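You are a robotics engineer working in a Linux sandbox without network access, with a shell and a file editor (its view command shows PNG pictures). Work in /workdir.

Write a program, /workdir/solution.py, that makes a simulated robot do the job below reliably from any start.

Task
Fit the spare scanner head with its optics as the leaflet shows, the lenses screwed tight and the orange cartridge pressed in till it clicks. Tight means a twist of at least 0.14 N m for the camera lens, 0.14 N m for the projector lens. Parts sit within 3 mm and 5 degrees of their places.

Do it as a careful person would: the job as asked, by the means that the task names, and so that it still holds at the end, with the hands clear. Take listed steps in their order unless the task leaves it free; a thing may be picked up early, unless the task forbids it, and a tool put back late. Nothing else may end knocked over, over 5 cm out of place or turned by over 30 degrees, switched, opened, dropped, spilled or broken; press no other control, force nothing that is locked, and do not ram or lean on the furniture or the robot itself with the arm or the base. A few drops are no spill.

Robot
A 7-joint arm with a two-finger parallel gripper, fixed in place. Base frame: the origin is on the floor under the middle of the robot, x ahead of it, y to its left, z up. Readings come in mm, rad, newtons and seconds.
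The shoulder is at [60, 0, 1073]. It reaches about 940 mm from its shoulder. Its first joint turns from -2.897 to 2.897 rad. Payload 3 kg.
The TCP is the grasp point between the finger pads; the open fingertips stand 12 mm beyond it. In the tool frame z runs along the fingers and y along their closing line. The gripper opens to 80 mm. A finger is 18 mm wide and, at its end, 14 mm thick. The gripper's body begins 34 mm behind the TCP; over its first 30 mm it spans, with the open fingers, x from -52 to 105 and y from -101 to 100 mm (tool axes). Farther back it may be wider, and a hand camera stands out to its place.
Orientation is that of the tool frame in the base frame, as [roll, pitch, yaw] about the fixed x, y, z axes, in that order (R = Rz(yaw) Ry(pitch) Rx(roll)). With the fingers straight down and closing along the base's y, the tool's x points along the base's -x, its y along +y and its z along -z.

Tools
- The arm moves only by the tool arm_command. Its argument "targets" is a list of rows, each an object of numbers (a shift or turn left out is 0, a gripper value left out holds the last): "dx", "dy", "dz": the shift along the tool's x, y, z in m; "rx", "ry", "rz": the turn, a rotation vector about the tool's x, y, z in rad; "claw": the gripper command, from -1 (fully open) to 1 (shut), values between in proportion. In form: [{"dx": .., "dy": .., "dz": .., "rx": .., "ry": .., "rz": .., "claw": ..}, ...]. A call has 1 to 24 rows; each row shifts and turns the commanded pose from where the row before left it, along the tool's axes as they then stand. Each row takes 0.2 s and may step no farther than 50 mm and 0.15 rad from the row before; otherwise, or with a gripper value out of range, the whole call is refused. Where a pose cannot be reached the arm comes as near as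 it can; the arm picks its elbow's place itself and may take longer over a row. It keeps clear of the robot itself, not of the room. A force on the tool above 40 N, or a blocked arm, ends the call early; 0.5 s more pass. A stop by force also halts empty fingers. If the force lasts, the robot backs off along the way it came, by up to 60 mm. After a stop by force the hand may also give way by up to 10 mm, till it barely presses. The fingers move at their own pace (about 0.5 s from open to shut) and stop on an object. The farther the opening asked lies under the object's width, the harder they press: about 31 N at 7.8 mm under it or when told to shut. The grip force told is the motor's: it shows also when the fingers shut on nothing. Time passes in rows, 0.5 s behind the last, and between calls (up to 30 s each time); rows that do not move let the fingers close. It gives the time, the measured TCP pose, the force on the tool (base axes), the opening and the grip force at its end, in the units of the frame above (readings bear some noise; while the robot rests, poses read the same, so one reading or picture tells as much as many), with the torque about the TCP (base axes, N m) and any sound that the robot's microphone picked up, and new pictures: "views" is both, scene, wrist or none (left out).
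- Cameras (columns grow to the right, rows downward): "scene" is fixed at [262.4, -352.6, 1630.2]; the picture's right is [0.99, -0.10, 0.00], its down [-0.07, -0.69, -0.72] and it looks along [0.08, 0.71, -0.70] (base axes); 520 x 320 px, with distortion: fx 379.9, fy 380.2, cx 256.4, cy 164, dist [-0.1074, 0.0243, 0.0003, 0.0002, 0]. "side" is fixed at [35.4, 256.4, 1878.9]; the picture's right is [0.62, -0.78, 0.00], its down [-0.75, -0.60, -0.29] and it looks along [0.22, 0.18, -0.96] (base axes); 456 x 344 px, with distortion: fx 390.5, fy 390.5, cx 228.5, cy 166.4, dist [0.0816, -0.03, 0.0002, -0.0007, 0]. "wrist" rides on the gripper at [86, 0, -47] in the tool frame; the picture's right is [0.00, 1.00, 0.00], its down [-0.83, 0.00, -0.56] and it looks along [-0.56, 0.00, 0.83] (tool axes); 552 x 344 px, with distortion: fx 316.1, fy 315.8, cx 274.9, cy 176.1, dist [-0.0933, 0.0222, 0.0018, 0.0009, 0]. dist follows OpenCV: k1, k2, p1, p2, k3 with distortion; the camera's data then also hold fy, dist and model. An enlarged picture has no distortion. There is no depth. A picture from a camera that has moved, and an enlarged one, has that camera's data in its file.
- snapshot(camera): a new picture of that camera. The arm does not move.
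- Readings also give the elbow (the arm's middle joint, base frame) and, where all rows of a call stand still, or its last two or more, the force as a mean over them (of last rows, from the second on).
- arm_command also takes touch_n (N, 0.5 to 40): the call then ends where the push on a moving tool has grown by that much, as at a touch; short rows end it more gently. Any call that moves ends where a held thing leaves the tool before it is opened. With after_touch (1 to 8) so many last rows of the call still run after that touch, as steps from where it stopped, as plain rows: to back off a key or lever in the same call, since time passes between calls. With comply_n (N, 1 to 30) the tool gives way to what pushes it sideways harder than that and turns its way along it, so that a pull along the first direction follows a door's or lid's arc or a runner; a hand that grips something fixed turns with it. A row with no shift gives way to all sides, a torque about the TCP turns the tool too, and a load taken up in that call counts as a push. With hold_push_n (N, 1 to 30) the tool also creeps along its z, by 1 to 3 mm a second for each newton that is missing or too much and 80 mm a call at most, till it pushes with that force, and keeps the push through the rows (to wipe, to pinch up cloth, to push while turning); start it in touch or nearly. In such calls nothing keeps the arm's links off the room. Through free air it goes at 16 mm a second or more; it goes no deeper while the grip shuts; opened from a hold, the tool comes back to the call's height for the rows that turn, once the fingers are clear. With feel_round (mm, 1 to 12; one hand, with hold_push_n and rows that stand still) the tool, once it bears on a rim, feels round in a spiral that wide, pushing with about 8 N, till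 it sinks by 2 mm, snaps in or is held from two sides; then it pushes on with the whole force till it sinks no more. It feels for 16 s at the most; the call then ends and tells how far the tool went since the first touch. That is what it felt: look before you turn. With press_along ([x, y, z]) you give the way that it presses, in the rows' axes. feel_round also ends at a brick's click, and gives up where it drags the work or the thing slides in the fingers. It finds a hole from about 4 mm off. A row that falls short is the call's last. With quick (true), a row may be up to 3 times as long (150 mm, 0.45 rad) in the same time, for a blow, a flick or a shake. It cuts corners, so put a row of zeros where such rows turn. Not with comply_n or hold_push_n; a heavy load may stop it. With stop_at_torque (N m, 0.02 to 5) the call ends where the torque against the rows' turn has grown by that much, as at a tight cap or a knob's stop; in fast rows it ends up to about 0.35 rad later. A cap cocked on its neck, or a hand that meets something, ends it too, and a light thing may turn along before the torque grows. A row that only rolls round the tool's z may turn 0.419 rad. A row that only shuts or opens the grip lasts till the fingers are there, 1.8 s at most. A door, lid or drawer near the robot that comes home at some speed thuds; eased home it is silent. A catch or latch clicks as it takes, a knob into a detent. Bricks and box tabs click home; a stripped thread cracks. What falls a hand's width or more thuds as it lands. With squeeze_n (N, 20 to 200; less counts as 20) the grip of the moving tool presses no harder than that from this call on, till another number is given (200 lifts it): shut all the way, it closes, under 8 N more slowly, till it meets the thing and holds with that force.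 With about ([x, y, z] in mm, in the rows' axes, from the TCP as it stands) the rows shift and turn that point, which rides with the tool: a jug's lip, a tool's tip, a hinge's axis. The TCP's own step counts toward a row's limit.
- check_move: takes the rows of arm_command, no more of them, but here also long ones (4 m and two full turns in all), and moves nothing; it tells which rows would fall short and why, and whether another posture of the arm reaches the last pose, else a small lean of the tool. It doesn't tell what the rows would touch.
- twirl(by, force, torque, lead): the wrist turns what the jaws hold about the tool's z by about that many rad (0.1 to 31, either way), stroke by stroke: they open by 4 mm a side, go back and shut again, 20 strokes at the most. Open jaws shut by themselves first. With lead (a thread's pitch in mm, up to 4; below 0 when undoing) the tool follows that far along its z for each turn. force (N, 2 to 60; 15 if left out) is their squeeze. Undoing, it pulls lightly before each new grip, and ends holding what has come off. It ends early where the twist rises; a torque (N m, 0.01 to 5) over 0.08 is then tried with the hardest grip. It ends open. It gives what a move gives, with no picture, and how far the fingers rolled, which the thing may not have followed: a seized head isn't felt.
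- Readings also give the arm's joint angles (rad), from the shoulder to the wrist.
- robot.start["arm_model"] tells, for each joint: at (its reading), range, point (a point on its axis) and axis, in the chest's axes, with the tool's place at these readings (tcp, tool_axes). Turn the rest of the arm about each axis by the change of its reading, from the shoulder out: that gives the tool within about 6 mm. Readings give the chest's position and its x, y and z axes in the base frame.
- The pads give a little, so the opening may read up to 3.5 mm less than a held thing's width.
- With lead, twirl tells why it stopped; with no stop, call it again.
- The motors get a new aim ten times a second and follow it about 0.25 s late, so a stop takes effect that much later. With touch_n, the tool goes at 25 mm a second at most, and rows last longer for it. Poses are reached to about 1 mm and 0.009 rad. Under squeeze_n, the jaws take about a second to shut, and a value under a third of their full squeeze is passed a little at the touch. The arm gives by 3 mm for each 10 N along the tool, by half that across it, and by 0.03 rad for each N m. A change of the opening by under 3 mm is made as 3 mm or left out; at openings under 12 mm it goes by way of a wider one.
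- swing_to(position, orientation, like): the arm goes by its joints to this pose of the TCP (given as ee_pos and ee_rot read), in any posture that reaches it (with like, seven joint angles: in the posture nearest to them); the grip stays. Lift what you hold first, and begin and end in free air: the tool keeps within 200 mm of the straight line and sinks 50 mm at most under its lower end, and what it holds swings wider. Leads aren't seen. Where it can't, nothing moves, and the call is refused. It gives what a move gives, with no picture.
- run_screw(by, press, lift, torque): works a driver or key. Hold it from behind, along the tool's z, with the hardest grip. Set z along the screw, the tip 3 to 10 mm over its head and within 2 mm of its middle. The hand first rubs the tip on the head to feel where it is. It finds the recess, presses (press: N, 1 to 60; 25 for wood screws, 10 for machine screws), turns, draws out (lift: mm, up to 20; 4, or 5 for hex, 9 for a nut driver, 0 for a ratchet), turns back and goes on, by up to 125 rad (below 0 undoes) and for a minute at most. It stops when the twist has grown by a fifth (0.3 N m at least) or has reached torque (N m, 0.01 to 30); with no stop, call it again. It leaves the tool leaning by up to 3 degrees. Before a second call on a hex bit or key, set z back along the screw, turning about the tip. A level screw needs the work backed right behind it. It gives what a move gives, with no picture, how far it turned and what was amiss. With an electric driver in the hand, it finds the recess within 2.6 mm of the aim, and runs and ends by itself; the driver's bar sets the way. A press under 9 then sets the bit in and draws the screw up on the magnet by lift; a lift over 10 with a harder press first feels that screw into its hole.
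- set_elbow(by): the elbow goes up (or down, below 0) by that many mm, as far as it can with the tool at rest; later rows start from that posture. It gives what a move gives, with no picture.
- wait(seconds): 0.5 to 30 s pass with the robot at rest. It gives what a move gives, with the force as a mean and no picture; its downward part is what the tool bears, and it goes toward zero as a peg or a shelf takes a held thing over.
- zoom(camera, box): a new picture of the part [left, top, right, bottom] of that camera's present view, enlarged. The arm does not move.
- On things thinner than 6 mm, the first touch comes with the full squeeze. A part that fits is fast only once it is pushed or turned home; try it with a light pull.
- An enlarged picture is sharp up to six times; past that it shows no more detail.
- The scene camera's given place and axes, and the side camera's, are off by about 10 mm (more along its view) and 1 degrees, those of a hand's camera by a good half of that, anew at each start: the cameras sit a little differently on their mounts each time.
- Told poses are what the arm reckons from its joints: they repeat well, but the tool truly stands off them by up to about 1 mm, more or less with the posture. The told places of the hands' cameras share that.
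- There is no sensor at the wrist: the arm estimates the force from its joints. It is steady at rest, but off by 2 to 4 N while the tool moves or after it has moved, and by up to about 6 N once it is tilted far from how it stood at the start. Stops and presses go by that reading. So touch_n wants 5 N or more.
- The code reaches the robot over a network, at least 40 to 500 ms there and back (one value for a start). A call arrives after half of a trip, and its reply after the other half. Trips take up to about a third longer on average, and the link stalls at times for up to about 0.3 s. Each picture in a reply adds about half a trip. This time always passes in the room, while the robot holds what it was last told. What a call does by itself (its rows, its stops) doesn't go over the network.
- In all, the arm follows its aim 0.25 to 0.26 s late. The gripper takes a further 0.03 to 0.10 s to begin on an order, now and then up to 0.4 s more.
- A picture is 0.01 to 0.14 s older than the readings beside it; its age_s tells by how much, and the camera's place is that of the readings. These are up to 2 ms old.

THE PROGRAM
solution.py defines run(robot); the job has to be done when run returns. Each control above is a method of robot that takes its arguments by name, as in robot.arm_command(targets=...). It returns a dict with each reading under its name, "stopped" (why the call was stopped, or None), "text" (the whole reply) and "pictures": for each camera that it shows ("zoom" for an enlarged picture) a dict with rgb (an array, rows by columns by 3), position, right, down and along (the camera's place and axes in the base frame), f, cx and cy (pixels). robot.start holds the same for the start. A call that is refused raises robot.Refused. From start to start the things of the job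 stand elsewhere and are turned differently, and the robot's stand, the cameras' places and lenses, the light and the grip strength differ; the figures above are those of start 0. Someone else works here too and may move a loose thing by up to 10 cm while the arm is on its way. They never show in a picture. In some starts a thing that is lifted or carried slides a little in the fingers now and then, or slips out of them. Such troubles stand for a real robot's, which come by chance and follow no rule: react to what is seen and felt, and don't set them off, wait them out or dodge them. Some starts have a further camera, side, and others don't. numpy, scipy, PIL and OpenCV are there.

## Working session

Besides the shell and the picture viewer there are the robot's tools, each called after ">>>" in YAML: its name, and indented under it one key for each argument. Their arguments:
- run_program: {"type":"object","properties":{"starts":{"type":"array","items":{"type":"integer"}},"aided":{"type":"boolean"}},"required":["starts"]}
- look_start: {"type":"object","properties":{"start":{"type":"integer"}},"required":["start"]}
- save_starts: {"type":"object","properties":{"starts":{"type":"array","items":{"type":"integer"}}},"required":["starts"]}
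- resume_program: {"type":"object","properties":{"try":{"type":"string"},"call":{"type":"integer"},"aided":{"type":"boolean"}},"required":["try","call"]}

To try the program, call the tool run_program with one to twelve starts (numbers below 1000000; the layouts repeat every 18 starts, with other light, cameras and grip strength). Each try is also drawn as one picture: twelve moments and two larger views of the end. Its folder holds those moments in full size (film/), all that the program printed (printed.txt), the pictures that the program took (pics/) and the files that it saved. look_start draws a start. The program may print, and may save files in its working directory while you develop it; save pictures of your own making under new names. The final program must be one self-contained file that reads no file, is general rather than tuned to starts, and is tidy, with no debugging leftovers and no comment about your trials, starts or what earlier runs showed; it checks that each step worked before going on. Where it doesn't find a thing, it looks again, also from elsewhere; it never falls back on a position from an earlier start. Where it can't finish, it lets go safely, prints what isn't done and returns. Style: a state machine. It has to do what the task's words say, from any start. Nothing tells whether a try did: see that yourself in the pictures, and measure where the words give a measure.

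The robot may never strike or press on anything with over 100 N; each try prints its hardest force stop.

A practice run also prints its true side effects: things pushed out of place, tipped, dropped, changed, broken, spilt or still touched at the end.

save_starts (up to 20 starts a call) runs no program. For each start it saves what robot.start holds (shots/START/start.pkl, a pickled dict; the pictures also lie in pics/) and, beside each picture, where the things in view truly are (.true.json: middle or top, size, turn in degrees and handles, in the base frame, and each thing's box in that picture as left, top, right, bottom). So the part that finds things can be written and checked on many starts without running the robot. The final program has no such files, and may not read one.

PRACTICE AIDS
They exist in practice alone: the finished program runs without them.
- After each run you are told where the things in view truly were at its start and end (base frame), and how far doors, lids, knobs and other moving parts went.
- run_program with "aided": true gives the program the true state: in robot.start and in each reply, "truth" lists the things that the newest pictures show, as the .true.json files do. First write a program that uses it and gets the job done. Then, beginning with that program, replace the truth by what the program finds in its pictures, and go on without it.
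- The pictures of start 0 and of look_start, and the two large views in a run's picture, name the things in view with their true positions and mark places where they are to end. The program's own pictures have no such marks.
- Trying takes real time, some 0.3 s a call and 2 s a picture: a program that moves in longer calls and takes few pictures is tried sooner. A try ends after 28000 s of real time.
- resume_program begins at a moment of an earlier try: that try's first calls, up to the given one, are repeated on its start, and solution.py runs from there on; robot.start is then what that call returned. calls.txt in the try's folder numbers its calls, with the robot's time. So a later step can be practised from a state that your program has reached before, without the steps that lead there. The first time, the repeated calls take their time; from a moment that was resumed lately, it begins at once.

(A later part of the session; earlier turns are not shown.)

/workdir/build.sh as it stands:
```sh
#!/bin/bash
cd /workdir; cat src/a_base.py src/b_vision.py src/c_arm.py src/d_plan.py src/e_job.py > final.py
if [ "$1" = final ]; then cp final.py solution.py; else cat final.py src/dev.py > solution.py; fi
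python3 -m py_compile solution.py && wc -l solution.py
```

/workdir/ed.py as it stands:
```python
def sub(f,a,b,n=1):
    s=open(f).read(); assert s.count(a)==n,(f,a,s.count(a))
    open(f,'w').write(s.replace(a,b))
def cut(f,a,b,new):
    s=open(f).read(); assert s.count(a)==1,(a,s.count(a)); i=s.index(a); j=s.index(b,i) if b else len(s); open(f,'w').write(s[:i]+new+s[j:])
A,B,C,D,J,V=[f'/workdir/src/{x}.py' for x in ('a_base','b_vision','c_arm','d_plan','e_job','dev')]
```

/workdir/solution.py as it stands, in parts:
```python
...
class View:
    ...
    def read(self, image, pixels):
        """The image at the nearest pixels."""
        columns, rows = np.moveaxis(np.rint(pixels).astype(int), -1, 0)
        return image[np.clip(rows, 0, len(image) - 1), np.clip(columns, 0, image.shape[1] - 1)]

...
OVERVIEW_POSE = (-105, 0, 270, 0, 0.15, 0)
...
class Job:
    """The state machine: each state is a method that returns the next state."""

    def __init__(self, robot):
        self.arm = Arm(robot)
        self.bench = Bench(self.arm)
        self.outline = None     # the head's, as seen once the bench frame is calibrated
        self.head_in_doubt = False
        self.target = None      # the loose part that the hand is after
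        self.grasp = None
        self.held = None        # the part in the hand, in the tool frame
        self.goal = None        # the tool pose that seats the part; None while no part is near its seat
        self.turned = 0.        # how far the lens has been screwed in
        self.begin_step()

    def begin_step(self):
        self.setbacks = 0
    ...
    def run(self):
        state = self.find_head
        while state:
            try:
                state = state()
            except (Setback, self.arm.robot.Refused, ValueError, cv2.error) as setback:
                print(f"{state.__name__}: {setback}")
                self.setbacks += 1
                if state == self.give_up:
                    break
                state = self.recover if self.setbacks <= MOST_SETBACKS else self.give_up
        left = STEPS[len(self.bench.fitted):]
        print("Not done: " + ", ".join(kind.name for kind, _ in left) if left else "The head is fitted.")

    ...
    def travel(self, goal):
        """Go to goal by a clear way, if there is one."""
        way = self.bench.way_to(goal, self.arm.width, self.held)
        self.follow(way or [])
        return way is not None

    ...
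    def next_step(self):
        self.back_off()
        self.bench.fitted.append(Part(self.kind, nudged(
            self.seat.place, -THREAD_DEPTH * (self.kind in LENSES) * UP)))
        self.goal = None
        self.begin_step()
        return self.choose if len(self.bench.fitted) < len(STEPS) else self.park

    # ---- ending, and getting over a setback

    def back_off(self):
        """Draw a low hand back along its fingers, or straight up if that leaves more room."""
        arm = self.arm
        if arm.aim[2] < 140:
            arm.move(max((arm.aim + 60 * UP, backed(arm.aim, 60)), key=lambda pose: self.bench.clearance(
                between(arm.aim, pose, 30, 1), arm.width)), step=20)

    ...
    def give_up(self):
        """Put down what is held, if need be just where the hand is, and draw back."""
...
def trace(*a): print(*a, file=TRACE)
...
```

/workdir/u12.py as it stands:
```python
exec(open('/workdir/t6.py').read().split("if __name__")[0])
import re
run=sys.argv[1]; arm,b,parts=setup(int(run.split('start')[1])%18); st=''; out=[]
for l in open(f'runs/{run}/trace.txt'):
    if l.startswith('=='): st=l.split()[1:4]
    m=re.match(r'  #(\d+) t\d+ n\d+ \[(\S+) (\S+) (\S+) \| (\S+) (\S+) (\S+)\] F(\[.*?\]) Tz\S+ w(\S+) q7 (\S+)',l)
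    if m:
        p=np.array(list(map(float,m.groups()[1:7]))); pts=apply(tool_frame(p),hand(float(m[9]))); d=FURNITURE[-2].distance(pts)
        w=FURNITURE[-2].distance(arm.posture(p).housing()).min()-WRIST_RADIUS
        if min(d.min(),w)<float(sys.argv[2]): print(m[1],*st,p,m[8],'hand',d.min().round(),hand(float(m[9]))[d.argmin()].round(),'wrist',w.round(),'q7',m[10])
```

```bash
cd /workdir && echo "-- 204"; grep -E "^==|!!|target|loose" runs/040_start204/trace.txt | awk '/step 4/{on=1} /step 5/{on=0} on' | cut -c1-170 | head -34; echo "-- 211"; grep -B3 -A2 "passed its limit" runs/040_start211/trace.txt | cut -c1-130; echo "-- 215"; python3 u12.py 040_start215 6 | grep -v -E " (screw|probe) " | cut -c1-150 | head -8
```

```text
-- 204
== choose step 4 cpu 30
== sight step 4 cpu 31
   target projector lens [ 92.64 303.85  25.  ] [0. 0. 1.] shift [ 92.64 303.85  46.98  -0.32  -0.38   0.  ] 38 16
== take step 4 cpu 32
== set_down step 4 cpu 32
== choose step 4 cpu 32
== sight step 4 cpu 34
   target projector lens [ -1.47 320.99  25.  ] [0. 0. 1.] fit [ -1.47 320.99  44.5    0.     0.     0.  ] 38 16
== take step 4 cpu 36
   !! Setback('the projector lens did not come along')
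== recover step 4 cpu 36
== survey step 4 cpu 36
   loose [('came', -112, 480), ('proj', -29, 435), ('guar', -110, -13), ('hood', -144, -225), ('cart', 30, -262), ('hood', 122, -265), ('hood', -48, -348)]
== choose step 4 cpu 124
== check_head step 4 cpu 124
== choose step 4 cpu 124
== sight step 4 cpu 125
   target projector lens [-29.32 436.04  25.  ] [ 0. -0. -1.] turn [-29.32 436.04  46.98   0.    -0.38   0.  ] 46 16
== choose step 4 cpu 168
== survey step 4 cpu 168
   loose [('came', -112, 480), ('proj', -18, 368), ('guar', -110, -12), ('hood', -144, -225), ('cart', 29, -262), ('hood', 123, -265), ('hood', -48, -348)]
== choose step 4 cpu 251
== sight step 4 cpu 252
   target projector lens [-17.62 368.4   25.  ] [ 0. -0. -1.] turn [-17.62 368.4   46.98   0.    -0.38   0.  ] 46 16
== take step 4 cpu 270
== set_down step 4 cpu 270
== choose step 4 cpu 271
== sight step 4 cpu 271
   target projector lens [-92.39 261.3   23.  ] [ 0.03 -1.   -0.02] turn [-92.27 257.3   27.48   1.6   -0.38   0.  ] 46 16
== take step 4 cpu 290
== set_down step 4 cpu 290
== choose step 4 cpu 290
== sight step 4 cpu 292
   target projector lens [-152.15  237.36   25.  ] [0. 0. 1.] fit [-152.15  237.36   44.5     0.      0.      0.  ] 38 16
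-- 211
   bench [515.95 396.67 740.  ] mount [ 85.2   -0.12 -47.7 ]
== touch_head step 0 cpu 2
  #4 t7 n4 [0.4 69.9 91.6 | 0.005 0.005 -0.002] F[0.2, 0.8, 0.5] Tz0.07 w0.0 q7 0.09   
  #5 t11 n24 [-0.4 69.9 66.9 | 0.006 0.000 -0.002] F[0.7, 0.2, 1.8] Tz0.07 w0.0 q7 0.10 {'touch_n': 8} row 20: the force on the to
  #6 t13 n17 [-0.4 70.0 66.8 | 0.006 0.002 -0.002] F[-0.8, -1.4, 5.2] Tz0.05 w0.0 q7 0.10 {'touch_n': 13} row 5: the force on the 
  #7 t14 n1 [-0.4 70.2 111.9 | 0.006 0.000 -0.002] F[-0.1, 0.0, 0.9] Tz-0.06 w0.0 q7 0.09   
-- 215
150 insert step 3 [  0.2 115.8 102.6   1.2  -0.    0. ] [-1.9, -0.7, 1.3] hand -2.0 [ -19. -101.  -34.] wrist 154.0 q7 -0.92
151 insert step 3 [ -0.  115.  102.4   1.2  -0.    0. ] [-1.5, -2.0, 0.6] hand -2.0 [ -19. -101.  -34.] wrist 154.0 q7 -0.92
228 insert step 4 [ -0.1  26.  103.    1.2  -0.   -0. ] [-0.9, -0.8, 2.6] hand -1.0 [ -19. -101.  -34.] wrist 157.0 q7 -1.10
229 insert step 4 [ -0.1  26.  103.    1.2  -0.   -0. ] [-1.1, -1.1, 2.3] hand -1.0 [ -19. -101.  -34.] wrist 157.0 q7 -1.10
302 insert step 5 [ -0.1 -64.6 102.8   1.2   0.   -0. ] [-0.7, 1.0, -0.5] hand -2.0 [ -19. -101.  -34.] wrist 158.0 q7 -1.32
303 insert step 5 [  0.8 -65.1 102.6   1.2   0.   -0. ] [0.8, 1.3, -0.9] hand -3.0 [ -19. -101.  -34.] wrist 157.0 q7 -1.32
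373 insert step 6 [ -0.3  -19.2   81.6    1.58  -0.     0.05] [-7.0, -2.8, 8.5] hand -5.0 [  19. -101.  -34.] wrist 160.0 q7 -1.66
374 insert step 6 [ -0.4  -19.3   81.8    1.58  -0.     0.05] [-1.8, 1.7, 1.2] hand -5.0 [  19. -101.  -34.] wrist 160.0 q7 -1.66
```

```bash
cd /workdir && python3 - <<'EOF'
from ed import *
sub(J,'''    """The state machine: each state is a method that returns the next state."""
''','''    """The state machine: each state is a method that returns the next state.

    At first:       find_head, touch_head, calibrate, survey
    For each part:  choose, sight, take, bring, insert, probe, (screw or press,) next_step
    On the way:     set_down, retake and check_head, which lead back to choose
    At last:        park. A Setback leads to recover, and too many of them to give_up.
    """
''')
sub(J,'''                if state == self.give_up:
''','''                if state in (self.give_up, self.park):
''')
sub(J,'''        self.back_off()
        self.travel(OVERVIEW_POSE)

    def park(self):
        self.travel(OVERVIEW_POSE)
''','''        self.back_off()
        return self.park

    def park(self):
        """Take the hand clear of the work, if it is known where that stands."""
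        if self.outline is not None:
            self.travel(OVERVIEW_POSE)
''')
EOF
cat > w3.py <<'EOF'
import re,glob
drops=[];clicks=0;n=0
for d in sorted(glob.glob('/workdir/runs/03[78]_*')+glob.glob('/workdir/runs/040_*')):
    L=open(d+'/trace.txt').read().split('\n'); n+=1
    for i,l in enumerate(L):
        if l.startswith('   turned'):
            a,b=[float(re.search(r'Tz(\S+)',x)[1]) for x in L[i-2:i]]; drops.append((round(a-b,2),float(l.split()[1])))
    clicks+=any(('snap' in l or 'click' in l) for l in L[-40:])
print(n,'runs',len(drops),'lenses; twist min/max',min(drops)[0],max(drops)[0],'turned min/max',min(d[1] for d in drops),max(d[1] for d in drops),'clicks',clicks)
EOF
python3 w3.py; ./build.sh final; cp -r src src_v8; grep -n -E "open\(|import |print\(" solution.py; awk 'length>110' solution.py | wc -l
```

```text
36 runs 105 lenses; twist min/max 0.22 0.94 turned min/max 18.63 19.82 clicks 35
1551 solution.py
8:from contextlib import suppress
9:from dataclasses import dataclass
10:from functools import cached_property
11:from itertools import combinations, islice, product
13:import cv2
14:import numpy as np
15:from numpy.linalg import inv, norm
16:from scipy.ndimage import gaussian_filter1d, map_coordinates
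17:from scipy.optimize import least_squares
18:from scipy.spatial.transform import Rotation
1166:                print(f"{state.__name__}: {setback}")
1172:        print("Not done: " + ", ".join(kind.name for kind, _ in left) if left else "The head is fitted.")
1278:        print(f"survey: no {self.kind.name} is to be seen")
1292:            print(f"choose: the {self.kind.name} does not come to hand")
0
```

>>> run_program:
  starts: [5004,5005,5006,5007,5008,5009,5010,5011,5012,5013,5014,5015]

```text
start 5004: the program ran to its end; ended at 817 s after 487 calls; force stops 1, the hardest at 40 N; side effects: none; picture: runs/041_start5004/film.png
truly, at the start (base frame, mm): blue filter middle [98.0, 796.0, 749.0], turned 40.0 degrees; lens hood middle [672.0, 113.0, 754.0], turned 137.0 degrees; blue filter middle [185.0, 694.0, 749.0], turned -174.0 degrees; lens hood middle [681.0, 220.0, 754.0], turned 163.0 degrees; blue filter middle [69.0, 646.0, 749.0], turned -105.0 degrees; lens hood middle [592.0, 261.0, 754.0], turned -145.0 degrees; yellow lens guard middle [356.0, 259.0, 752.0], turned -34.0 degrees; camera lens middle [134.0, 463.0, 765.0], turned 73.0 degrees; projector lens middle [208.0, 619.0, 765.0], turned -10.0 degrees; camera lens middle [93.0, 568.0, 765.0], turned -152.0 degrees; drying cartridge middle [500.0, 122.0, 751.0], turned -119.0 degrees; leaflet middle [478.0, 499.0, 958.0], turned -45.0 degrees; spare scanner head middle [378.0, 400.0, 773.0], turned -45.0 degrees
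truly, at the end (base frame, mm): blue filter middle [424.0, 354.0, 804.0], turned 40.0 degrees; lens hood middle [360.0, 417.0, 839.0], turned 137.0 degrees; blue filter middle [360.0, 417.0, 804.0], turned 177.0 degrees; lens hood middle [425.0, 353.0, 839.0], turned 164.0 degrees; blue filter middle [297.0, 480.0, 804.0], turned -110.0 degrees; lens hood middle [296.0, 480.0, 839.0], turned 128.0 degrees; yellow lens guard middle [361.0, 417.0, 807.0], turned -45.0 degrees; camera lens middle [297.0, 480.0, 820.0], turned 142.0 degrees; projector lens middle [360.0, 417.0, 820.0], turned 59.0 degrees; camera lens middle [424.0, 353.0, 820.0], turned -83.0 degrees; drying cartridge middle [470.0, 307.0, 814.0], turned 24.0 degrees; leaflet middle [478.0, 499.0, 958.0], turned -45.0 degrees; spare scanner head middle [378.0, 399.0, 773.0], turned -45.0 degrees
The head is fitted.

start 5005: the program ran to its end; ended at 829 s after 565 calls; force stops 0; side effects: none; picture: runs/041_start5005/film.png
truly, at the start (base frame, mm): blue filter middle [629.0, 176.0, 749.0], turned 34.0 degrees; lens hood middle [727.0, -312.0, 754.0], turned 127.0 degrees; blue filter middle [708.0, 388.0, 749.0], turned -46.0 degrees; lens hood middle [541.0, -243.0, 754.0], turned 92.0 degrees; blue filter middle [579.0, 290.0, 749.0], turned -18.0 degrees; lens hood middle [578.0, -354.0, 754.0], turned 24.0 degrees; yellow lens guard middle [479.0, 17.0, 752.0], turned 90.0 degrees; camera lens middle [534.0, 228.0, 765.0], turned 80.0 degrees; projector lens middle [424.0, 220.0, 765.0], turned -84.0 degrees; camera lens middle [703.0, 279.0, 765.0], turned 122.0 degrees; drying cartridge middle [462.0, -186.0, 751.0], turned 135.0 degrees
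truly, at the end (base frame, mm): blue filter middle [600.0, -11.0, 804.0], turned -6.0 degrees; lens hood middle [600.0, -101.0, 839.0], turned -151.0 degrees; blue filter middle [600.0, -101.0, 804.0], turned -69.0 degrees; lens hood middle [601.0, 79.0, 839.0], turned 73.0 degrees; blue filter middle [600.0, 80.0, 804.0], turned -18.0 degrees; lens hood middle [600.0, -11.0, 839.0], turned 24.0 degrees; yellow lens guard middle [600.0, -11.0, 807.0], turned 90.0 degrees; camera lens middle [600.0, 80.0, 820.0], turned 148.0 degrees; projector lens middle [600.0, -10.0, 820.0], turned -16.0 degrees; camera lens middle [600.0, -100.0, 820.0], turned -138.0 degrees; drying cartridge middle [600.0, -165.0, 814.0], turned -14.0 degrees; leaflet middle [741.0, -35.0, 958.0], turned -90.0 degrees; spare scanner head middle [600.0, -35.0, 773.0], turned -90.0 degrees
set_down: the arm was stopped: stopped in row 6: the held thing left the tool; the commanded pose is now the measured one
take: the cartridge did not come along
The head is fitted.

start 5006: the program ran to its end; ended at 769 s after 516 calls; force stops 0; side effects: none; picture: runs/041_start5006/film.png
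truly, at the start (base frame, mm): blue filter middle [378.0, 682.0, 749.0], turned -11.0 degrees; lens hood middle [682.0, 348.0, 754.0], turned -41.0 degrees; blue filter middle [202.0, 659.0, 749.0], turned -112.0 degrees; lens hood middle [597.0, 301.0, 754.0], turned 20.0 degrees; blue filter middle [367.0, 770.0, 749.0], turned -110.0 degrees; lens hood middle [640.0, 208.0, 754.0], turned -61.0 degrees; yellow lens guard middle [440.0, 397.0, 752.0], turned -46.0 degrees; camera lens middle [284.0, 505.0, 765.0], turned 122.0 degrees; projector lens middle [112.0, 707.0, 765.0], turned 141.0 degrees; camera lens middle [265.0, 730.0, 765.0], turned -2.0 degrees; drying cartridge middle [808.0, 227.0, 751.0], turned 106.0 degrees; spare scanner head middle [484.0, 506.0, 773.0], turned -45.0 degrees; leaflet middle [584.0, 605.0, 958.0], turned -45.0 degrees
truly, at the end (base frame, mm): blue filter middle [466.0, 523.0, 804.0], turned -103.0 degrees; lens hood middle [530.0, 460.0, 839.0], turned -100.0 degrees; blue filter middle [403.0, 587.0, 804.0], turned -103.0 degrees; lens hood middle [402.0, 587.0, 839.0], turned 12.0 degrees; blue filter middle [530.0, 460.0, 804.0], turned -78.0 degrees; lens hood middle [466.0, 523.0, 839.0], turned -60.0 degrees; yellow lens guard middle [467.0, 523.0, 807.0], turned -45.0 degrees; camera lens middle [403.0, 587.0, 820.0], turned -169.0 degrees; projector lens middle [467.0, 523.0, 820.0], turned -150.0 degrees; camera lens middle [530.0, 459.0, 820.0], turned 67.0 degrees; drying cartridge middle [576.0, 414.0, 814.0], turned 93.0 degrees; leaflet middle [584.0, 605.0, 958.0], turned -45.0 degrees; spare scanner head middle [484.0, 505.0, 773.0], turned -45.0 degrees
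The head is fitted.

start 5007: the program ran to its end; ended at 969 s after 510 calls; force stops 0; side effects: none; picture: runs/041_start5007/film.png
truly, at the start (base frame, mm): blue filter middle [678.0, 237.0, 749.0], turned -121.0 degrees; lens hood middle [472.0, -375.0, 754.0], turned -115.0 degrees; blue filter middle [516.0, 402.0, 749.0], turned 135.0 degrees; lens hood middle [445.0, -248.0, 754.0], turned 39.0 degrees; blue filter middle [552.0, 297.0, 749.0], turned 169.0 degrees; lens hood middle [567.0, -300.0, 754.0], turned 94.0 degrees; yellow lens guard middle [426.0, -21.0, 752.0], turned -81.0 degrees; camera lens middle [388.0, 325.0, 765.0], turned -132.0 degrees; projector lens middle [460.0, 196.0, 765.0], turned -118.0 degrees; camera lens middle [444.0, 420.0, 765.0], turned 132.0 degrees; drying cartridge middle [647.0, -320.0, 751.0], turned -65.0 degrees; leaflet middle [691.0, -35.0, 958.0], turned -90.0 degrees; spare scanner head middle [550.0, -35.0, 773.0], turned -90.0 degrees
truly, at the end (base frame, mm): blue filter middle [550.0, -100.0, 804.0], turned 156.0 degrees; lens hood middle [550.0, -11.0, 839.0], turned -115.0 degrees; blue filter middle [550.0, -10.0, 804.0], turned 135.0 degrees; lens hood middle [550.0, 80.0, 839.0], turned 40.0 degrees; blue filter middle [550.0, 80.0, 804.0], turned 169.0 degrees; lens hood middle [550.0, -100.0, 839.0], turned 62.0 degrees; yellow lens guard middle [550.0, -10.0, 807.0], turned -90.0 degrees; camera lens middle [550.0, 80.0, 820.0], turned -57.0 degrees; projector lens middle [550.0, -10.0, 820.0], turned -48.0 degrees; camera lens middle [550.0, -100.0, 820.0], turned -159.0 degrees; drying cartridge middle [550.0, -165.0, 814.0], turned 94.0 degrees; leaflet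 middle [692.0, -34.0, 958.0], turned -90.0 degrees; spare scanner head middle [550.0, -35.0, 773.0], turned -90.0 degrees
The head is fitted.

start 5008: the program ran to its end; ended at 762 s after 516 calls; force stops 0; side effects: none; picture: runs/041_start5008/film.png
truly, at the start (base frame, mm): blue filter middle [96.0, 702.0, 749.0], turned -145.0 degrees; lens hood middle [553.0, 277.0, 754.0], turned 32.0 degrees; blue filter middle [94.0, 422.0, 749.0], turned -127.0 degrees; lens hood middle [639.0, 169.0, 754.0], turned 105.0 degrees; blue filter middle [112.0, 483.0, 749.0], turned -15.0 degrees; lens hood middle [511.0, 149.0, 754.0], turned -32.0 degrees; yellow lens guard middle [272.0, 360.0, 752.0], turned -43.0 degrees; camera lens middle [145.0, 546.0, 765.0], turned -164.0 degrees; projector lens middle [6.0, 741.0, 765.0], turned 114.0 degrees; camera lens middle [68.0, 623.0, 765.0], turned 74.0 degrees; drying cartridge middle [441.0, 231.0, 751.0], turned -150.0 degrees; leaflet middle [442.0, 534.0, 958.0], turned -45.0 degrees; spare scanner head middle [343.0, 435.0, 773.0], turned -45.0 degrees
truly, at the end (base frame, mm): blue filter middle [389.0, 389.0, 804.0], turned -140.0 degrees; lens hood middle [325.0, 453.0, 839.0], turned -37.0 degrees; blue filter middle [262.0, 516.0, 804.0], turned -129.0 degrees; lens hood middle [388.0, 389.0, 839.0], turned 105.0 degrees; blue filter middle [325.0, 453.0, 804.0], turned -12.0 degrees; lens hood middle [261.0, 517.0, 839.0], turned -33.0 degrees; yellow lens guard middle [326.0, 452.0, 807.0], turned -45.0 degrees; camera lens middle [261.0, 516.0, 820.0], turned -99.0 degrees; projector lens middle [325.0, 452.0, 820.0], turned -177.0 degrees; camera lens middle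 [389.0, 389.0, 820.0], turned 156.0 degrees; drying cartridge middle [435.0, 343.0, 814.0], turned 67.0 degrees; leaflet middle [442.0, 534.0, 958.0], turned -45.0 degrees; spare scanner head middle [343.0, 435.0, 773.0], turned -45.0 degrees
The head is fitted.

start 5009: the program ran to its end; ended at 896 s after 497 calls; force stops 0; side effects: none; picture: runs/041_start5009/film.png
truly, at the start (base frame, mm): blue filter middle [290.0, 479.0, 749.0], turned 37.0 degrees; lens hood middle [756.0, 136.0, 754.0], turned 110.0 degrees; blue filter middle [367.0, 655.0, 749.0], turned -80.0 degrees; lens hood middle [737.0, 284.0, 754.0], turned 8.0 degrees; blue filter middle [348.0, 426.0, 749.0], turned 22.0 degrees; lens hood middle [824.0, 329.0, 754.0], turned -10.0 degrees; yellow lens guard middle [483.0, 337.0, 752.0], turned -40.0 degrees; camera lens middle [158.0, 686.0, 765.0], turned 37.0 degrees; projector lens middle [403.0, 591.0, 765.0], turned -124.0 degrees; camera lens middle [274.0, 599.0, 765.0], turned -44.0 degrees; drying cartridge middle [598.0, 185.0, 751.0], turned 171.0 degrees; spare scanner head middle [555.0, 435.0, 773.0], turned -45.0 degrees
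truly, at the end (base frame, mm): blue filter middle [474.0, 517.0, 804.0], turned 37.0 degrees; lens hood middle [474.0, 516.0, 839.0], turned 110.0 degrees; blue filter middle [601.0, 389.0, 804.0], turned -26.0 degrees; lens hood middle [537.0, 453.0, 839.0], turned -51.0 degrees; blue filter middle [538.0, 453.0, 804.0], turned 42.0 degrees; lens hood middle [601.0, 388.0, 839.0], turned -42.0 degrees; yellow lens guard middle [538.0, 453.0, 807.0], turned -45.0 degrees; camera lens middle [601.0, 389.0, 820.0], turned 106.0 degrees; projector lens middle [537.0, 452.0, 820.0], turned -23.0 degrees; camera lens middle [474.0, 516.0, 820.0], turned 25.0 degrees; drying cartridge middle [647.0, 343.0, 814.0], turned 35.0 degrees; leaflet middle [655.0, 535.0, 958.0], turned -45.0 degrees; spare scanner head middle [555.0, 435.0, 773.0], turned -45.0 degrees
The head is fitted.

start 5010: the program ran to its end; ended at 943 s after 514 calls; force stops 0; side effects: none; picture: runs/041_start5010/film.png
truly, at the start (base frame, mm): blue filter middle [378.0, 577.0, 749.0], turned -114.0 degrees; lens hood middle [864.0, 371.0, 754.0], turned -24.0 degrees; blue filter middle [277.0, 605.0, 749.0], turned -143.0 degrees; lens hood middle [648.0, 210.0, 754.0], turned -1.0 degrees; blue filter middle [185.0, 653.0, 749.0], turned 177.0 degrees; lens hood middle [802.0, 191.0, 754.0], turned 61.0 degrees; yellow lens guard middle [521.0, 384.0, 752.0], turned 128.0 degrees; camera lens middle [171.0, 731.0, 765.0], turned 60.0 degrees; projector lens middle [439.0, 749.0, 765.0], turned -54.0 degrees; camera lens middle [273.0, 697.0, 765.0], turned 5.0 degrees; drying cartridge middle [797.0, 306.0, 751.0], turned 84.0 degrees
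truly, at the end (base frame, mm): blue filter middle [573.0, 488.0, 804.0], turned -114.0 degrees; lens hood middle [636.0, 424.0, 839.0], turned -55.0 degrees; blue filter middle [509.0, 552.0, 804.0], turned -143.0 degrees; lens hood middle [510.0, 552.0, 839.0], turned -1.0 degrees; blue filter middle [636.0, 425.0, 804.0], turned 177.0 degrees; lens hood middle [573.0, 487.0, 839.0], turned 60.0 degrees; yellow lens guard middle [573.0, 488.0, 807.0], turned 135.0 degrees; camera lens middle [636.0, 424.0, 820.0], turned 128.0 degrees; projector lens middle [573.0, 488.0, 820.0], turned 15.0 degrees; camera lens middle [509.0, 551.0, 820.0], turned 74.0 degrees; drying cartridge middle [682.0, 378.0, 814.0], turned 20.0 degrees; leaflet middle [690.0, 570.0, 958.0], turned -45.0 degrees; spare scanner head middle [590.0, 470.0, 773.0], turned -45.0 degrees
The head is fitted.

start 5011: the program ran to its end; ended at 748 s after 495 calls; force stops 0; side effects: none; picture: runs/041_start5011/film.png
truly, at the start (base frame, mm): blue filter middle [244.0, 552.0, 749.0], turned 97.0 degrees; lens hood middle [683.0, 271.0, 754.0], turned -177.0 degrees; blue filter middle [285.0, 680.0, 749.0], turned 69.0 degrees; lens hood middle [460.0, 226.0, 754.0], turned -20.0 degrees; blue filter middle [71.0, 656.0, 749.0], turned -106.0 degrees; lens hood middle [533.0, 185.0, 754.0], turned 133.0 degrees; yellow lens guard middle [319.0, 397.0, 752.0], turned -43.0 degrees; camera lens middle [204.0, 627.0, 765.0], turned -154.0 degrees; projector lens middle [188.0, 767.0, 765.0], turned -97.0 degrees; camera lens middle [121.0, 598.0, 765.0], turned -104.0 degrees; drying cartridge middle [277.0, 329.0, 751.0], turned -45.0 degrees; leaflet middle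 [513.0, 534.0, 958.0], turned -45.0 degrees; spare scanner head middle [414.0, 435.0, 773.0], turned -45.0 degrees
truly, at the end (base frame, mm): blue filter middle [332.0, 516.0, 804.0], turned 148.0 degrees; lens hood middle [460.0, 389.0, 839.0], turned 166.0 degrees; blue filter middle [459.0, 389.0, 804.0], turned 68.0 degrees; lens hood middle [333.0, 516.0, 839.0], turned -6.0 degrees; blue filter middle [395.0, 453.0, 804.0], turned -138.0 degrees; lens hood middle [396.0, 453.0, 839.0], turned 133.0 degrees; yellow lens guard middle [396.0, 453.0, 807.0], turned -45.0 degrees; camera lens middle [460.0, 389.0, 820.0], turned -85.0 degrees; projector lens middle [396.0, 452.0, 820.0], turned -29.0 degrees; camera lens middle [332.0, 516.0, 820.0], turned -35.0 degrees; drying cartridge middle [506.0, 343.0, 814.0], turned 140.0 degrees; leaflet middle [513.0, 534.0, 958.0], turned -45.0 degrees; spare scanner head middle [414.0, 435.0, 773.0], turned -45.0 degrees
The head is fitted.

start 5012: the program ran to its end; ended at 831 s after 499 calls; force stops 0; side effects: none; picture: runs/041_start5012/film.png
truly, at the start (base frame, mm): blue filter middle [355.0, 712.0, 749.0], turned -19.0 degrees; lens hood middle [592.0, 249.0, 754.0], turned 122.0 degrees; blue filter middle [309.0, 666.0, 749.0], turned -66.0 degrees; lens hood middle [858.0, 272.0, 754.0], turned 141.0 degrees; blue filter middle [279.0, 612.0, 749.0], turned 18.0 degrees; lens hood middle [684.0, 177.0, 754.0], turned -168.0 degrees; yellow lens guard middle [466.0, 383.0, 752.0], turned -42.0 degrees; camera lens middle [303.0, 491.0, 765.0], turned 138.0 degrees; projector lens middle [374.0, 631.0, 765.0], turned 95.0 degrees; camera lens middle [217.0,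 700.0, 765.0], turned 106.0 degrees; drying cartridge middle [632.0, 122.0, 751.0], turned 27.0 degrees
truly, at the end (base frame, mm): blue filter middle [566.0, 424.0, 804.0], turned 44.0 degrees; lens hood middle [438.0, 552.0, 839.0], turned 123.0 degrees; blue filter middle [502.0, 488.0, 804.0], turned -43.0 degrees; lens hood middle [565.0, 425.0, 839.0], turned 142.0 degrees; blue filter middle [438.0, 552.0, 804.0], turned 6.0 degrees; lens hood middle [502.0, 488.0, 839.0], turned -168.0 degrees; yellow lens guard middle [502.0, 488.0, 807.0], turned -45.0 degrees; camera lens middle [438.0, 551.0, 820.0], turned -153.0 degrees; projector lens middle [502.0, 488.0, 820.0], turned -160.0 degrees; camera lens middle [565.0, 424.0, 820.0], turned 174.0 degrees; drying cartridge middle [611.0, 378.0, 814.0], turned 59.0 degrees; leaflet middle [620.0, 571.0, 958.0], turned -45.0 degrees; spare scanner head middle [519.0, 470.0, 773.0], turned -45.0 degrees
The head is fitted.

start 5013: the program ran to its end; ended at 915 s after 483 calls; force stops 0; side effects: none; picture: runs/041_start5013/film.png
truly, at the start (base frame, mm): blue filter middle [178.0, 744.0, 749.0], turned 160.0 degrees; lens hood middle [509.0, 270.0, 754.0], turned 137.0 degrees; blue filter middle [224.0, 513.0, 749.0], turned 128.0 degrees; lens hood middle [618.0, 111.0, 754.0], turned -16.0 degrees; blue filter middle [119.0, 680.0, 749.0], turned -76.0 degrees; lens hood middle [640.0, 309.0, 754.0], turned 7.0 degrees; yellow lens guard middle [386.0, 384.0, 752.0], turned -40.0 degrees; camera lens middle [331.0, 749.0, 765.0], turned 63.0 degrees; projector lens middle [273.0, 680.0, 765.0], turned 66.0 degrees; camera lens middle [178.0, 627.0, 765.0],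 turned -126.0 degrees; drying cartridge middle [540.0, 163.0, 751.0], turned 117.0 degrees; spare scanner head middle [449.0, 470.0, 773.0], turned -45.0 degrees; leaflet middle [548.0, 570.0, 958.0], turned -45.0 degrees
truly, at the end (base frame, mm): blue filter middle [495.0, 424.0, 804.0], turned 178.0 degrees; lens hood middle [368.0, 552.0, 839.0], turned 137.0 degrees; blue filter middle [367.0, 551.0, 804.0], turned 128.0 degrees; lens hood middle [431.0, 487.0, 839.0], turned -18.0 degrees; blue filter middle [431.0, 488.0, 804.0], turned -43.0 degrees; lens hood middle [495.0, 425.0, 839.0], turned -44.0 degrees; yellow lens guard middle [432.0, 487.0, 807.0], turned -45.0 degrees; camera lens middle [495.0, 424.0, 820.0], turned 137.0 degrees; projector lens middle [431.0, 488.0, 820.0], turned 135.0 degrees; camera lens middle [368.0, 551.0, 820.0], turned -57.0 degrees; drying cartridge middle [541.0, 378.0, 814.0], turned 59.0 degrees; leaflet middle [548.0, 570.0, 958.0], turned -45.0 degrees; spare scanner head middle [449.0, 470.0, 773.0], turned -45.0 degrees
The head is fitted.

start 5014: the program ran to its end; ended at 809 s after 487 calls; force stops 0; side effects: none; picture: runs/041_start5014/film.png
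truly, at the start (base frame, mm): blue filter middle [418.0, 615.0, 749.0], turned -74.0 degrees; lens hood middle [832.0, 313.0, 754.0], turned 124.0 degrees; blue filter middle [390.0, 486.0, 749.0], turned 44.0 degrees; lens hood middle [751.0, 262.0, 754.0], turned -20.0 degrees; blue filter middle [284.0, 719.0, 749.0], turned -160.0 degrees; lens hood middle [635.0, 197.0, 754.0], turned -173.0 degrees; yellow lens guard middle [456.0, 330.0, 752.0], turned -45.0 degrees; camera lens middle [329.0, 449.0, 765.0], turned 60.0 degrees; projector lens middle [372.0, 664.0, 765.0], turned 3.0 degrees; camera lens middle [313.0, 596.0, 765.0], turned 3.0 degrees; drying cartridge middle [718.0, 126.0, 751.0], turned -27.0 degrees; spare scanner head middle [555.0, 435.0, 773.0], turned -45.0 degrees; leaflet middle [654.0, 534.0, 958.0], turned -45.0 degrees
truly, at the end (base frame, mm): blue filter middle [538.0, 453.0, 804.0], turned -33.0 degrees; lens hood middle [601.0, 388.0, 839.0], turned 129.0 degrees; blue filter middle [474.0, 516.0, 804.0], turned 44.0 degrees; lens hood middle [537.0, 452.0, 839.0], turned -57.0 degrees; blue filter middle [601.0, 389.0, 804.0], turned -147.0 degrees; lens hood middle [473.0, 516.0, 839.0], turned -172.0 degrees; yellow lens guard middle [538.0, 452.0, 807.0], turned -45.0 degrees; camera lens middle [474.0, 516.0, 820.0], turned 130.0 degrees; projector lens middle [537.0, 452.0, 820.0], turned 72.0 degrees; camera lens middle [601.0, 389.0, 820.0], turned 72.0 degrees; drying cartridge middle [647.0, 343.0, 814.0], turned 33.0 degrees; leaflet middle [654.0, 534.0, 958.0], turned -45.0 degrees; spare scanner head middle [555.0, 435.0, 773.0], turned -45.0 degrees
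The head is fitted.

start 5015: the program ran to its end; ended at 732 s after 505 calls; force stops 0; side effects: none; picture: runs/041_start5015/film.png
truly, at the start (base frame, mm): blue filter middle [256.0, 612.0, 749.0], turned -159.0 degrees; lens hood middle [627.0, 331.0, 754.0], turned 125.0 degrees; blue filter middle [142.0, 796.0, 749.0], turned 133.0 degrees; lens hood middle [744.0, 340.0, 754.0], turned 77.0 degrees; blue filter middle [203.0, 671.0, 749.0], turned -95.0 degrees; lens hood middle [669.0, 191.0, 754.0], turned -159.0 degrees; yellow lens guard middle [406.0, 327.0, 752.0], turned 132.0 degrees; camera lens middle [358.0, 750.0, 765.0], turned 90.0 degrees; projector lens middle [148.0, 586.0, 765.0], turned -137.0 degrees; camera lens middle [292.0, 463.0, 765.0], turned 6.0 degrees; drying cartridge middle [708.0, 249.0, 751.0], turned -32.0 degrees
truly, at the end (base frame, mm): blue filter middle [368.0, 552.0, 804.0], turned -127.0 degrees; lens hood middle [431.0, 487.0, 839.0], turned 65.0 degrees; blue filter middle [495.0, 425.0, 804.0], turned 134.0 degrees; lens hood middle [494.0, 425.0, 839.0], turned 22.0 degrees; blue filter middle [432.0, 488.0, 804.0], turned -95.0 degrees; lens hood middle [367.0, 552.0, 839.0], turned -159.0 degrees; yellow lens guard middle [431.0, 488.0, 807.0], turned 135.0 degrees; camera lens middle [495.0, 424.0, 820.0], turned 82.0 degrees; projector lens middle [431.0, 488.0, 820.0], turned -68.0 degrees; camera lens middle [367.0, 551.0, 820.0], turned 75.0 degrees; drying cartridge middle [541.0, 379.0, 814.0], turned 53.0 degrees; leaflet middle [548.0, 570.0, 958.0], turned -45.0 degrees; spare scanner head middle [449.0, 470.0, 773.0], turned -45.0 degrees
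The head is fitted.
```

View /workdir/runs/041_start5005/film.png

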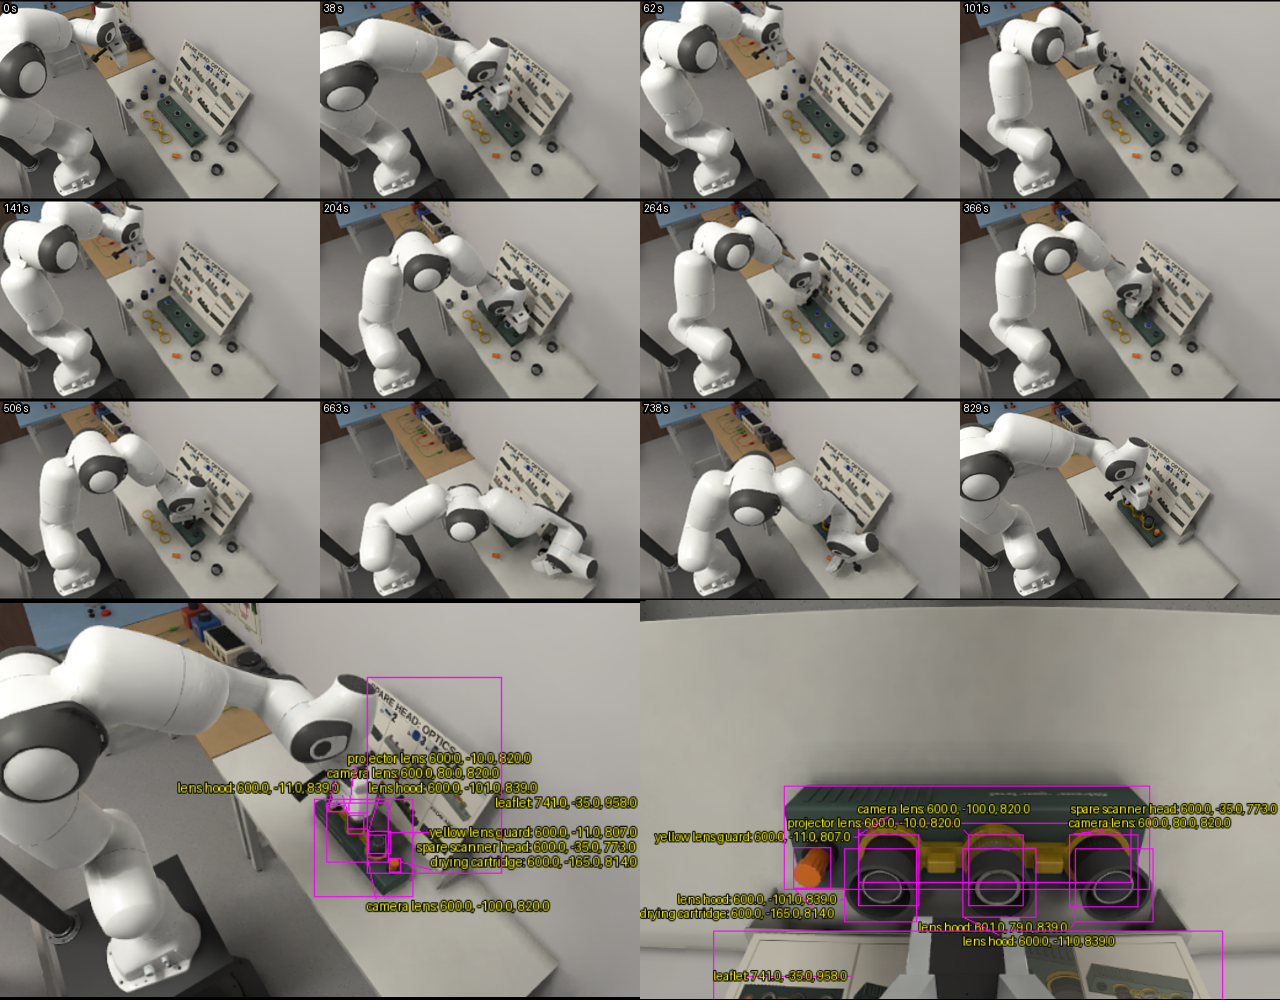

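>>> run_program:
  starts: [5016,5017,5018,5019,5020,5021]

```text
start 5016: the program ran to its end; ended at 807 s after 558 calls; force stops 0; side effects: none; picture: runs/042_start5016/film.png
truly, at the start (base frame, mm): blue filter middle [122.0, 586.0, 749.0], turned 161.0 degrees; lens hood middle [530.0, 196.0, 754.0], turned -140.0 degrees; blue filter middle [147.0, 644.0, 749.0], turned 39.0 degrees; lens hood middle [748.0, 145.0, 754.0], turned 24.0 degrees; blue filter middle [202.0, 586.0, 749.0], turned -154.0 degrees; lens hood middle [698.0, 297.0, 754.0], turned 98.0 degrees; yellow lens guard middle [401.0, 352.0, 752.0], turned -43.0 degrees; camera lens middle [296.0, 584.0, 765.0], turned 4.0 degrees; projector lens middle [268.0, 497.0, 765.0], turned -106.0 degrees; camera lens middle [311.0, 722.0, 765.0], turned 122.0 degrees; drying cartridge middle [345.0, 319.0, 751.0], turned 155.0 degrees
truly, at the end (base frame, mm): blue filter middle [402.0, 516.0, 804.0], turned 163.0 degrees; lens hood middle [402.0, 516.0, 839.0], turned -140.0 degrees; blue filter middle [530.0, 388.0, 804.0], turned 38.0 degrees; lens hood middle [466.0, 452.0, 839.0], turned 24.0 degrees; blue filter middle [466.0, 452.0, 804.0], turned -167.0 degrees; lens hood middle [530.0, 389.0, 839.0], turned 89.0 degrees; yellow lens guard middle [467.0, 453.0, 807.0], turned -45.0 degrees; camera lens middle [403.0, 516.0, 820.0], turned 73.0 degrees; projector lens middle [466.0, 452.0, 820.0], turned -37.0 degrees; camera lens middle [530.0, 389.0, 820.0], turned -160.0 degrees; drying cartridge middle [576.0, 343.0, 814.0], turned 148.0 degrees; leaflet middle [584.0, 534.0, 958.0], turned -45.0 degrees; spare scanner head middle [484.0, 435.0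, 773.0], turned -45.0 degrees
set_down: the arm was stopped: stopped in row 5: the held thing left the tool; the commanded pose is now the measured one
bring: the arm was stopped: stopped in row 3: the held thing left the tool; the commanded pose is now the measured one
The head is fitted.

start 5017: the program ran to its end; ended at 907 s after 506 calls; force stops 0; side effects: none; picture: runs/042_start5017/film.png
truly, at the start (base frame, mm): blue filter middle [349.0, 511.0, 749.0], turned 134.0 degrees; lens hood middle [812.0, 286.0, 754.0], turned -83.0 degrees; blue filter middle [386.0, 572.0, 749.0], turned 106.0 degrees; lens hood middle [726.0, 206.0, 754.0], turned -127.0 degrees; blue filter middle [364.0, 643.0, 749.0], turned 44.0 degrees; lens hood middle [735.0, 103.0, 754.0], turned 141.0 degrees; yellow lens guard middle [472.0, 272.0, 752.0], turned 151.0 degrees; camera lens middle [306.0, 407.0, 765.0], turned 4.0 degrees; projector lens middle [264.0, 531.0, 765.0], turned 17.0 degrees; camera lens middle [145.0, 662.0, 765.0], turned -28.0 degrees; drying cartridge middle [577.0, 132.0, 751.0], turned 153.0 degrees; leaflet middle [619.0, 499.0, 958.0], turned -45.0 degrees; spare scanner head middle [520.0, 400.0, 773.0], turned -45.0 degrees
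truly, at the end (base frame, mm): blue filter middle [438.0, 481.0, 804.0], turned 165.0 degrees; lens hood middle [566.0, 354.0, 839.0], turned -1.0 degrees; blue filter middle [502.0, 418.0, 804.0], turned 165.0 degrees; lens hood middle [502.0, 417.0, 839.0], turned -127.0 degrees; blue filter middle [566.0, 354.0, 804.0], turned 62.0 degrees; lens hood middle [438.0, 481.0, 839.0], turned 141.0 degrees; yellow lens guard middle [502.0, 417.0, 807.0], turned 135.0 degrees; camera lens middle [438.0, 481.0, 820.0], turned 73.0 degrees; projector lens middle [502.0, 417.0, 820.0], turned 85.0 degrees; camera lens middle [566.0, 354.0, 820.0], turned 41.0 degrees; drying cartridge middle [612.0, 308.0, 814.0], turned 55.0 degrees; leaflet middle [619.0, 499.0, 958.0], turned -45.0 degrees; spare scanner head middle [520.0, 399.0, 773.0], turned -45.0 degrees
The head is fitted.

start 5018: the program ran to its end; ended at 919 s after 579 calls; force stops 0; side effects: none; picture: runs/042_start5018/film.png
truly, at the start (base frame, mm): blue filter middle [424.0, 651.0, 749.0], turned 164.0 degrees; lens hood middle [594.0, 211.0, 754.0], turned -100.0 degrees; blue filter middle [391.0, 808.0, 749.0], turned -130.0 degrees; lens hood middle [840.0, 271.0, 754.0], turned -40.0 degrees; blue filter middle [312.0, 701.0, 749.0], turned -41.0 degrees; lens hood middle [649.0, 138.0, 754.0], turned 178.0 degrees; yellow lens guard middle [435.0, 333.0, 752.0], turned -44.0 degrees; camera lens middle [298.0, 567.0, 765.0], turned 98.0 degrees; projector lens middle [265.0, 761.0, 765.0], turned -29.0 degrees; camera lens middle [170.0, 629.0, 765.0], turned 17.0 degrees; drying cartridge middle [521.0, 350.0, 751.0], turned -75.0 degrees
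truly, at the end (base frame, mm): blue filter middle [537.0, 452.0, 804.0], turned 150.0 degrees; lens hood middle [474.0, 516.0, 839.0], turned -100.0 degrees; blue filter middle [601.0, 388.0, 804.0], turned 119.0 degrees; lens hood middle [601.0, 388.0, 839.0], turned -35.0 degrees; blue filter middle [474.0, 515.0, 804.0], turned -68.0 degrees; lens hood middle [538.0, 452.0, 839.0], turned 177.0 degrees; yellow lens guard middle [538.0, 452.0, 807.0], turned -45.0 degrees; camera lens middle [474.0, 516.0, 820.0], turned 166.0 degrees; projector lens middle [537.0, 452.0, 820.0], turned 39.0 degrees; camera lens middle [601.0, 388.0, 820.0], turned 70.0 degrees; drying cartridge middle [647.0, 342.0, 814.0], turned 161.0 degrees; leaflet middle [654.0, 534.0, 958.0], turned -45.0 degrees; spare scanner head middle [555.0, 434.0, 773.0], turned -45.0 degrees
The head is fitted.

start 5019: the program ran to its end; ended at 867 s after 534 calls; force stops 0; side effects: none; picture: runs/042_start5019/film.png
truly, at the start (base frame, mm): blue filter middle [551.0, 211.0, 749.0], turned -45.0 degrees; lens hood middle [486.0, -446.0, 754.0], turned 125.0 degrees; blue filter middle [471.0, 131.0, 749.0], turned 146.0 degrees; lens hood middle [599.0, -384.0, 754.0], turned 30.0 degrees; blue filter middle [483.0, 215.0, 749.0], turned -91.0 degrees; lens hood middle [450.0, -330.0, 754.0], turned -152.0 degrees; yellow lens guard middle [427.0, -151.0, 752.0], turned -94.0 degrees; camera lens middle [552.0, 91.0, 765.0], turned 139.0 degrees; projector lens middle [689.0, 177.0, 765.0], turned -35.0 degrees; camera lens middle [448.0, 34.0, 765.0], turned -28.0 degrees; drying cartridge middle [666.0, -441.0, 751.0], turned -83.0 degrees; leaflet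 middle [691.0, -135.0, 958.0], turned -90.0 degrees; spare scanner head middle [550.0, -135.0, 773.0], turned -90.0 degrees
truly, at the end (base frame, mm): blue filter middle [550.0, -200.0, 804.0], turned -26.0 degrees; lens hood middle [550.0, -110.0, 839.0], turned 125.0 degrees; blue filter middle [550.0, -20.0, 804.0], turned 133.0 degrees; lens hood middle [550.0, -200.0, 839.0], turned -54.0 degrees; blue filter middle [550.0, -110.0, 804.0], turned -90.0 degrees; lens hood middle [550.0, -20.0, 839.0], turned -152.0 degrees; yellow lens guard middle [550.0, -111.0, 807.0], turned -90.0 degrees; camera lens middle [550.0, -200.0, 820.0], turned 146.0 degrees; projector lens middle [550.0, -110.0, 820.0], turned 80.0 degrees; camera lens middle [550.0, -20.0, 820.0], turned 41.0 degrees; drying cartridge middle [550.0, -265.0, 814.0], turned -59.0 degrees; leaflet middle [691.0, -135.0, 958.0], turned -90.0 degrees; spare scanner head middle [550.0, -135.0, 773.0], turned -90.0 degrees
The head is fitted.

start 5020: the program ran to its end; ended at 768 s after 507 calls; force stops 0; side effects: none; picture: runs/042_start5020/film.png
truly, at the start (base frame, mm): blue filter middle [229.0, -294.0, 749.0], turned 135.0 degrees; lens hood middle [208.0, -599.0, 754.0], turned -129.0 degrees; blue filter middle [407.0, -213.0, 749.0], turned -102.0 degrees; lens hood middle [140.0, -473.0, 754.0], turned -169.0 degrees; blue filter middle [494.0, -185.0, 749.0], turned 26.0 degrees; lens hood middle [179.0, -781.0, 754.0], turned -4.0 degrees; yellow lens guard middle [285.0, -336.0, 752.0], turned -140.0 degrees; camera lens middle [544.0, -233.0, 765.0], turned -121.0 degrees; projector lens middle [678.0, -248.0, 765.0], turned 120.0 degrees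; camera lens middle [674.0, -96.0, 765.0], turned 125.0 degrees; drying cartridge middle [263.0, -660.0, 751.0], turned 129.0 degrees
truly, at the end (base frame, mm): blue filter middle [445.0, -333.0, 804.0], turned 135.0 degrees; lens hood middle [382.0, -396.0, 839.0], turned 177.0 degrees; blue filter middle [382.0, -396.0, 804.0], turned -101.0 degrees; lens hood middle [446.0, -333.0, 839.0], turned -169.0 degrees; blue filter middle [318.0, -460.0, 804.0], turned 32.0 degrees; lens hood middle [318.0, -460.0, 839.0], turned 1.0 degrees; yellow lens guard middle [382.0, -396.0, 807.0], turned -135.0 degrees; camera lens middle [445.0, -332.0, 820.0], turned -53.0 degrees; projector lens middle [381.0, -396.0, 820.0], turned -171.0 degrees; camera lens middle [318.0, -460.0, 820.0], turned -167.0 degrees; drying cartridge middle [272.0, -506.0, 814.0], turned -43.0 degrees; leaflet middle [464.0, -513.0, 958.0], turned -135.0 degrees; spare scanner head middle [364.0, -414.0, 773.0], turned -135.0 degrees
The head is fitted.

start 5021: the program ran to its end; ended at 1066 s after 631 calls; force stops 0; side effects: none; picture: runs/042_start5021/film.png
truly, at the start (base frame, mm): blue filter middle [462.0, 291.0, 749.0], turned 17.0 degrees; lens hood middle [630.0, -185.0, 754.0], turned 46.0 degrees; blue filter middle [754.0, 362.0, 749.0], turned -88.0 degrees; lens hood middle [719.0, -306.0, 754.0], turned 34.0 degrees; blue filter middle [579.0, 325.0, 749.0], turned -56.0 degrees; lens hood middle [496.0, -295.0, 754.0], turned 139.0 degrees; yellow lens guard middle [457.0, 52.0, 752.0], turned -92.0 degrees; camera lens middle [711.0, 461.0, 765.0], turned 118.0 degrees; projector lens middle [556.0, 437.0, 765.0], turned -145.0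 degrees; camera lens middle [466.0, 517.0, 765.0], turned 60.0 degrees; drying cartridge middle [511.0, -188.0, 751.0], turned 14.0 degrees
truly, at the end (base frame, mm): blue filter middle [599.0, 180.0, 804.0], turned 17.0 degrees; lens hood middle [600.0, 90.0, 839.0], turned -13.0 degrees; blue filter middle [600.0, 0.0, 804.0], turned -36.0 degrees; lens hood middle [601.0, 0.0, 839.0], turned -27.0 degrees; blue filter middle [600.0, 90.0, 804.0], turned -24.0 degrees; lens hood middle [599.0, 180.0, 839.0], turned 140.0 degrees; yellow lens guard middle [600.0, 90.0, 807.0], turned -90.0 degrees; camera lens middle [600.0, 0.0, 820.0], turned -173.0 degrees; projector lens middle [600.0, 90.0, 820.0], turned -76.0 degrees; camera lens middle [599.0, 180.0, 820.0], turned 129.0 degrees; drying cartridge middle [600.0, -65.0, 814.0], turned 11.0 degrees; leaflet middle [742.0, 65.0, 958.0], turned -90.0 degrees; spare scanner head middle [600.0, 65.0, 773.0], turned -90.0 degrees
bring: the arm was stopped: stopped in row 7: the held thing left the tool; the commanded pose is now the measured one
The head is fitted.
```

```bash
cd /workdir && cmp solution.py runs/042_start5021/solution.py && cmp solution.py runs/041_start5004/solution.py && echo same; grep -c -i -E "pickle|trace|truth|open\(" solution.py; cat runs/04[12]_*/printed.txt | sort | uniq -c | cut -c1-110
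```

```text
same
0
     18 The head is fitted.
      1 bring: the arm was stopped: stopped in row 3: the held thing left the tool; the commanded pose is now 
      1 bring: the arm was stopped: stopped in row 7: the held thing left the tool; the commanded pose is now 
      1 set_down: the arm was stopped: stopped in row 5: the held thing left the tool; the commanded pose is n
      1 set_down: the arm was stopped: stopped in row 6: the held thing left the tool; the commanded pose is n
      1 take: the cartridge did not come along
```

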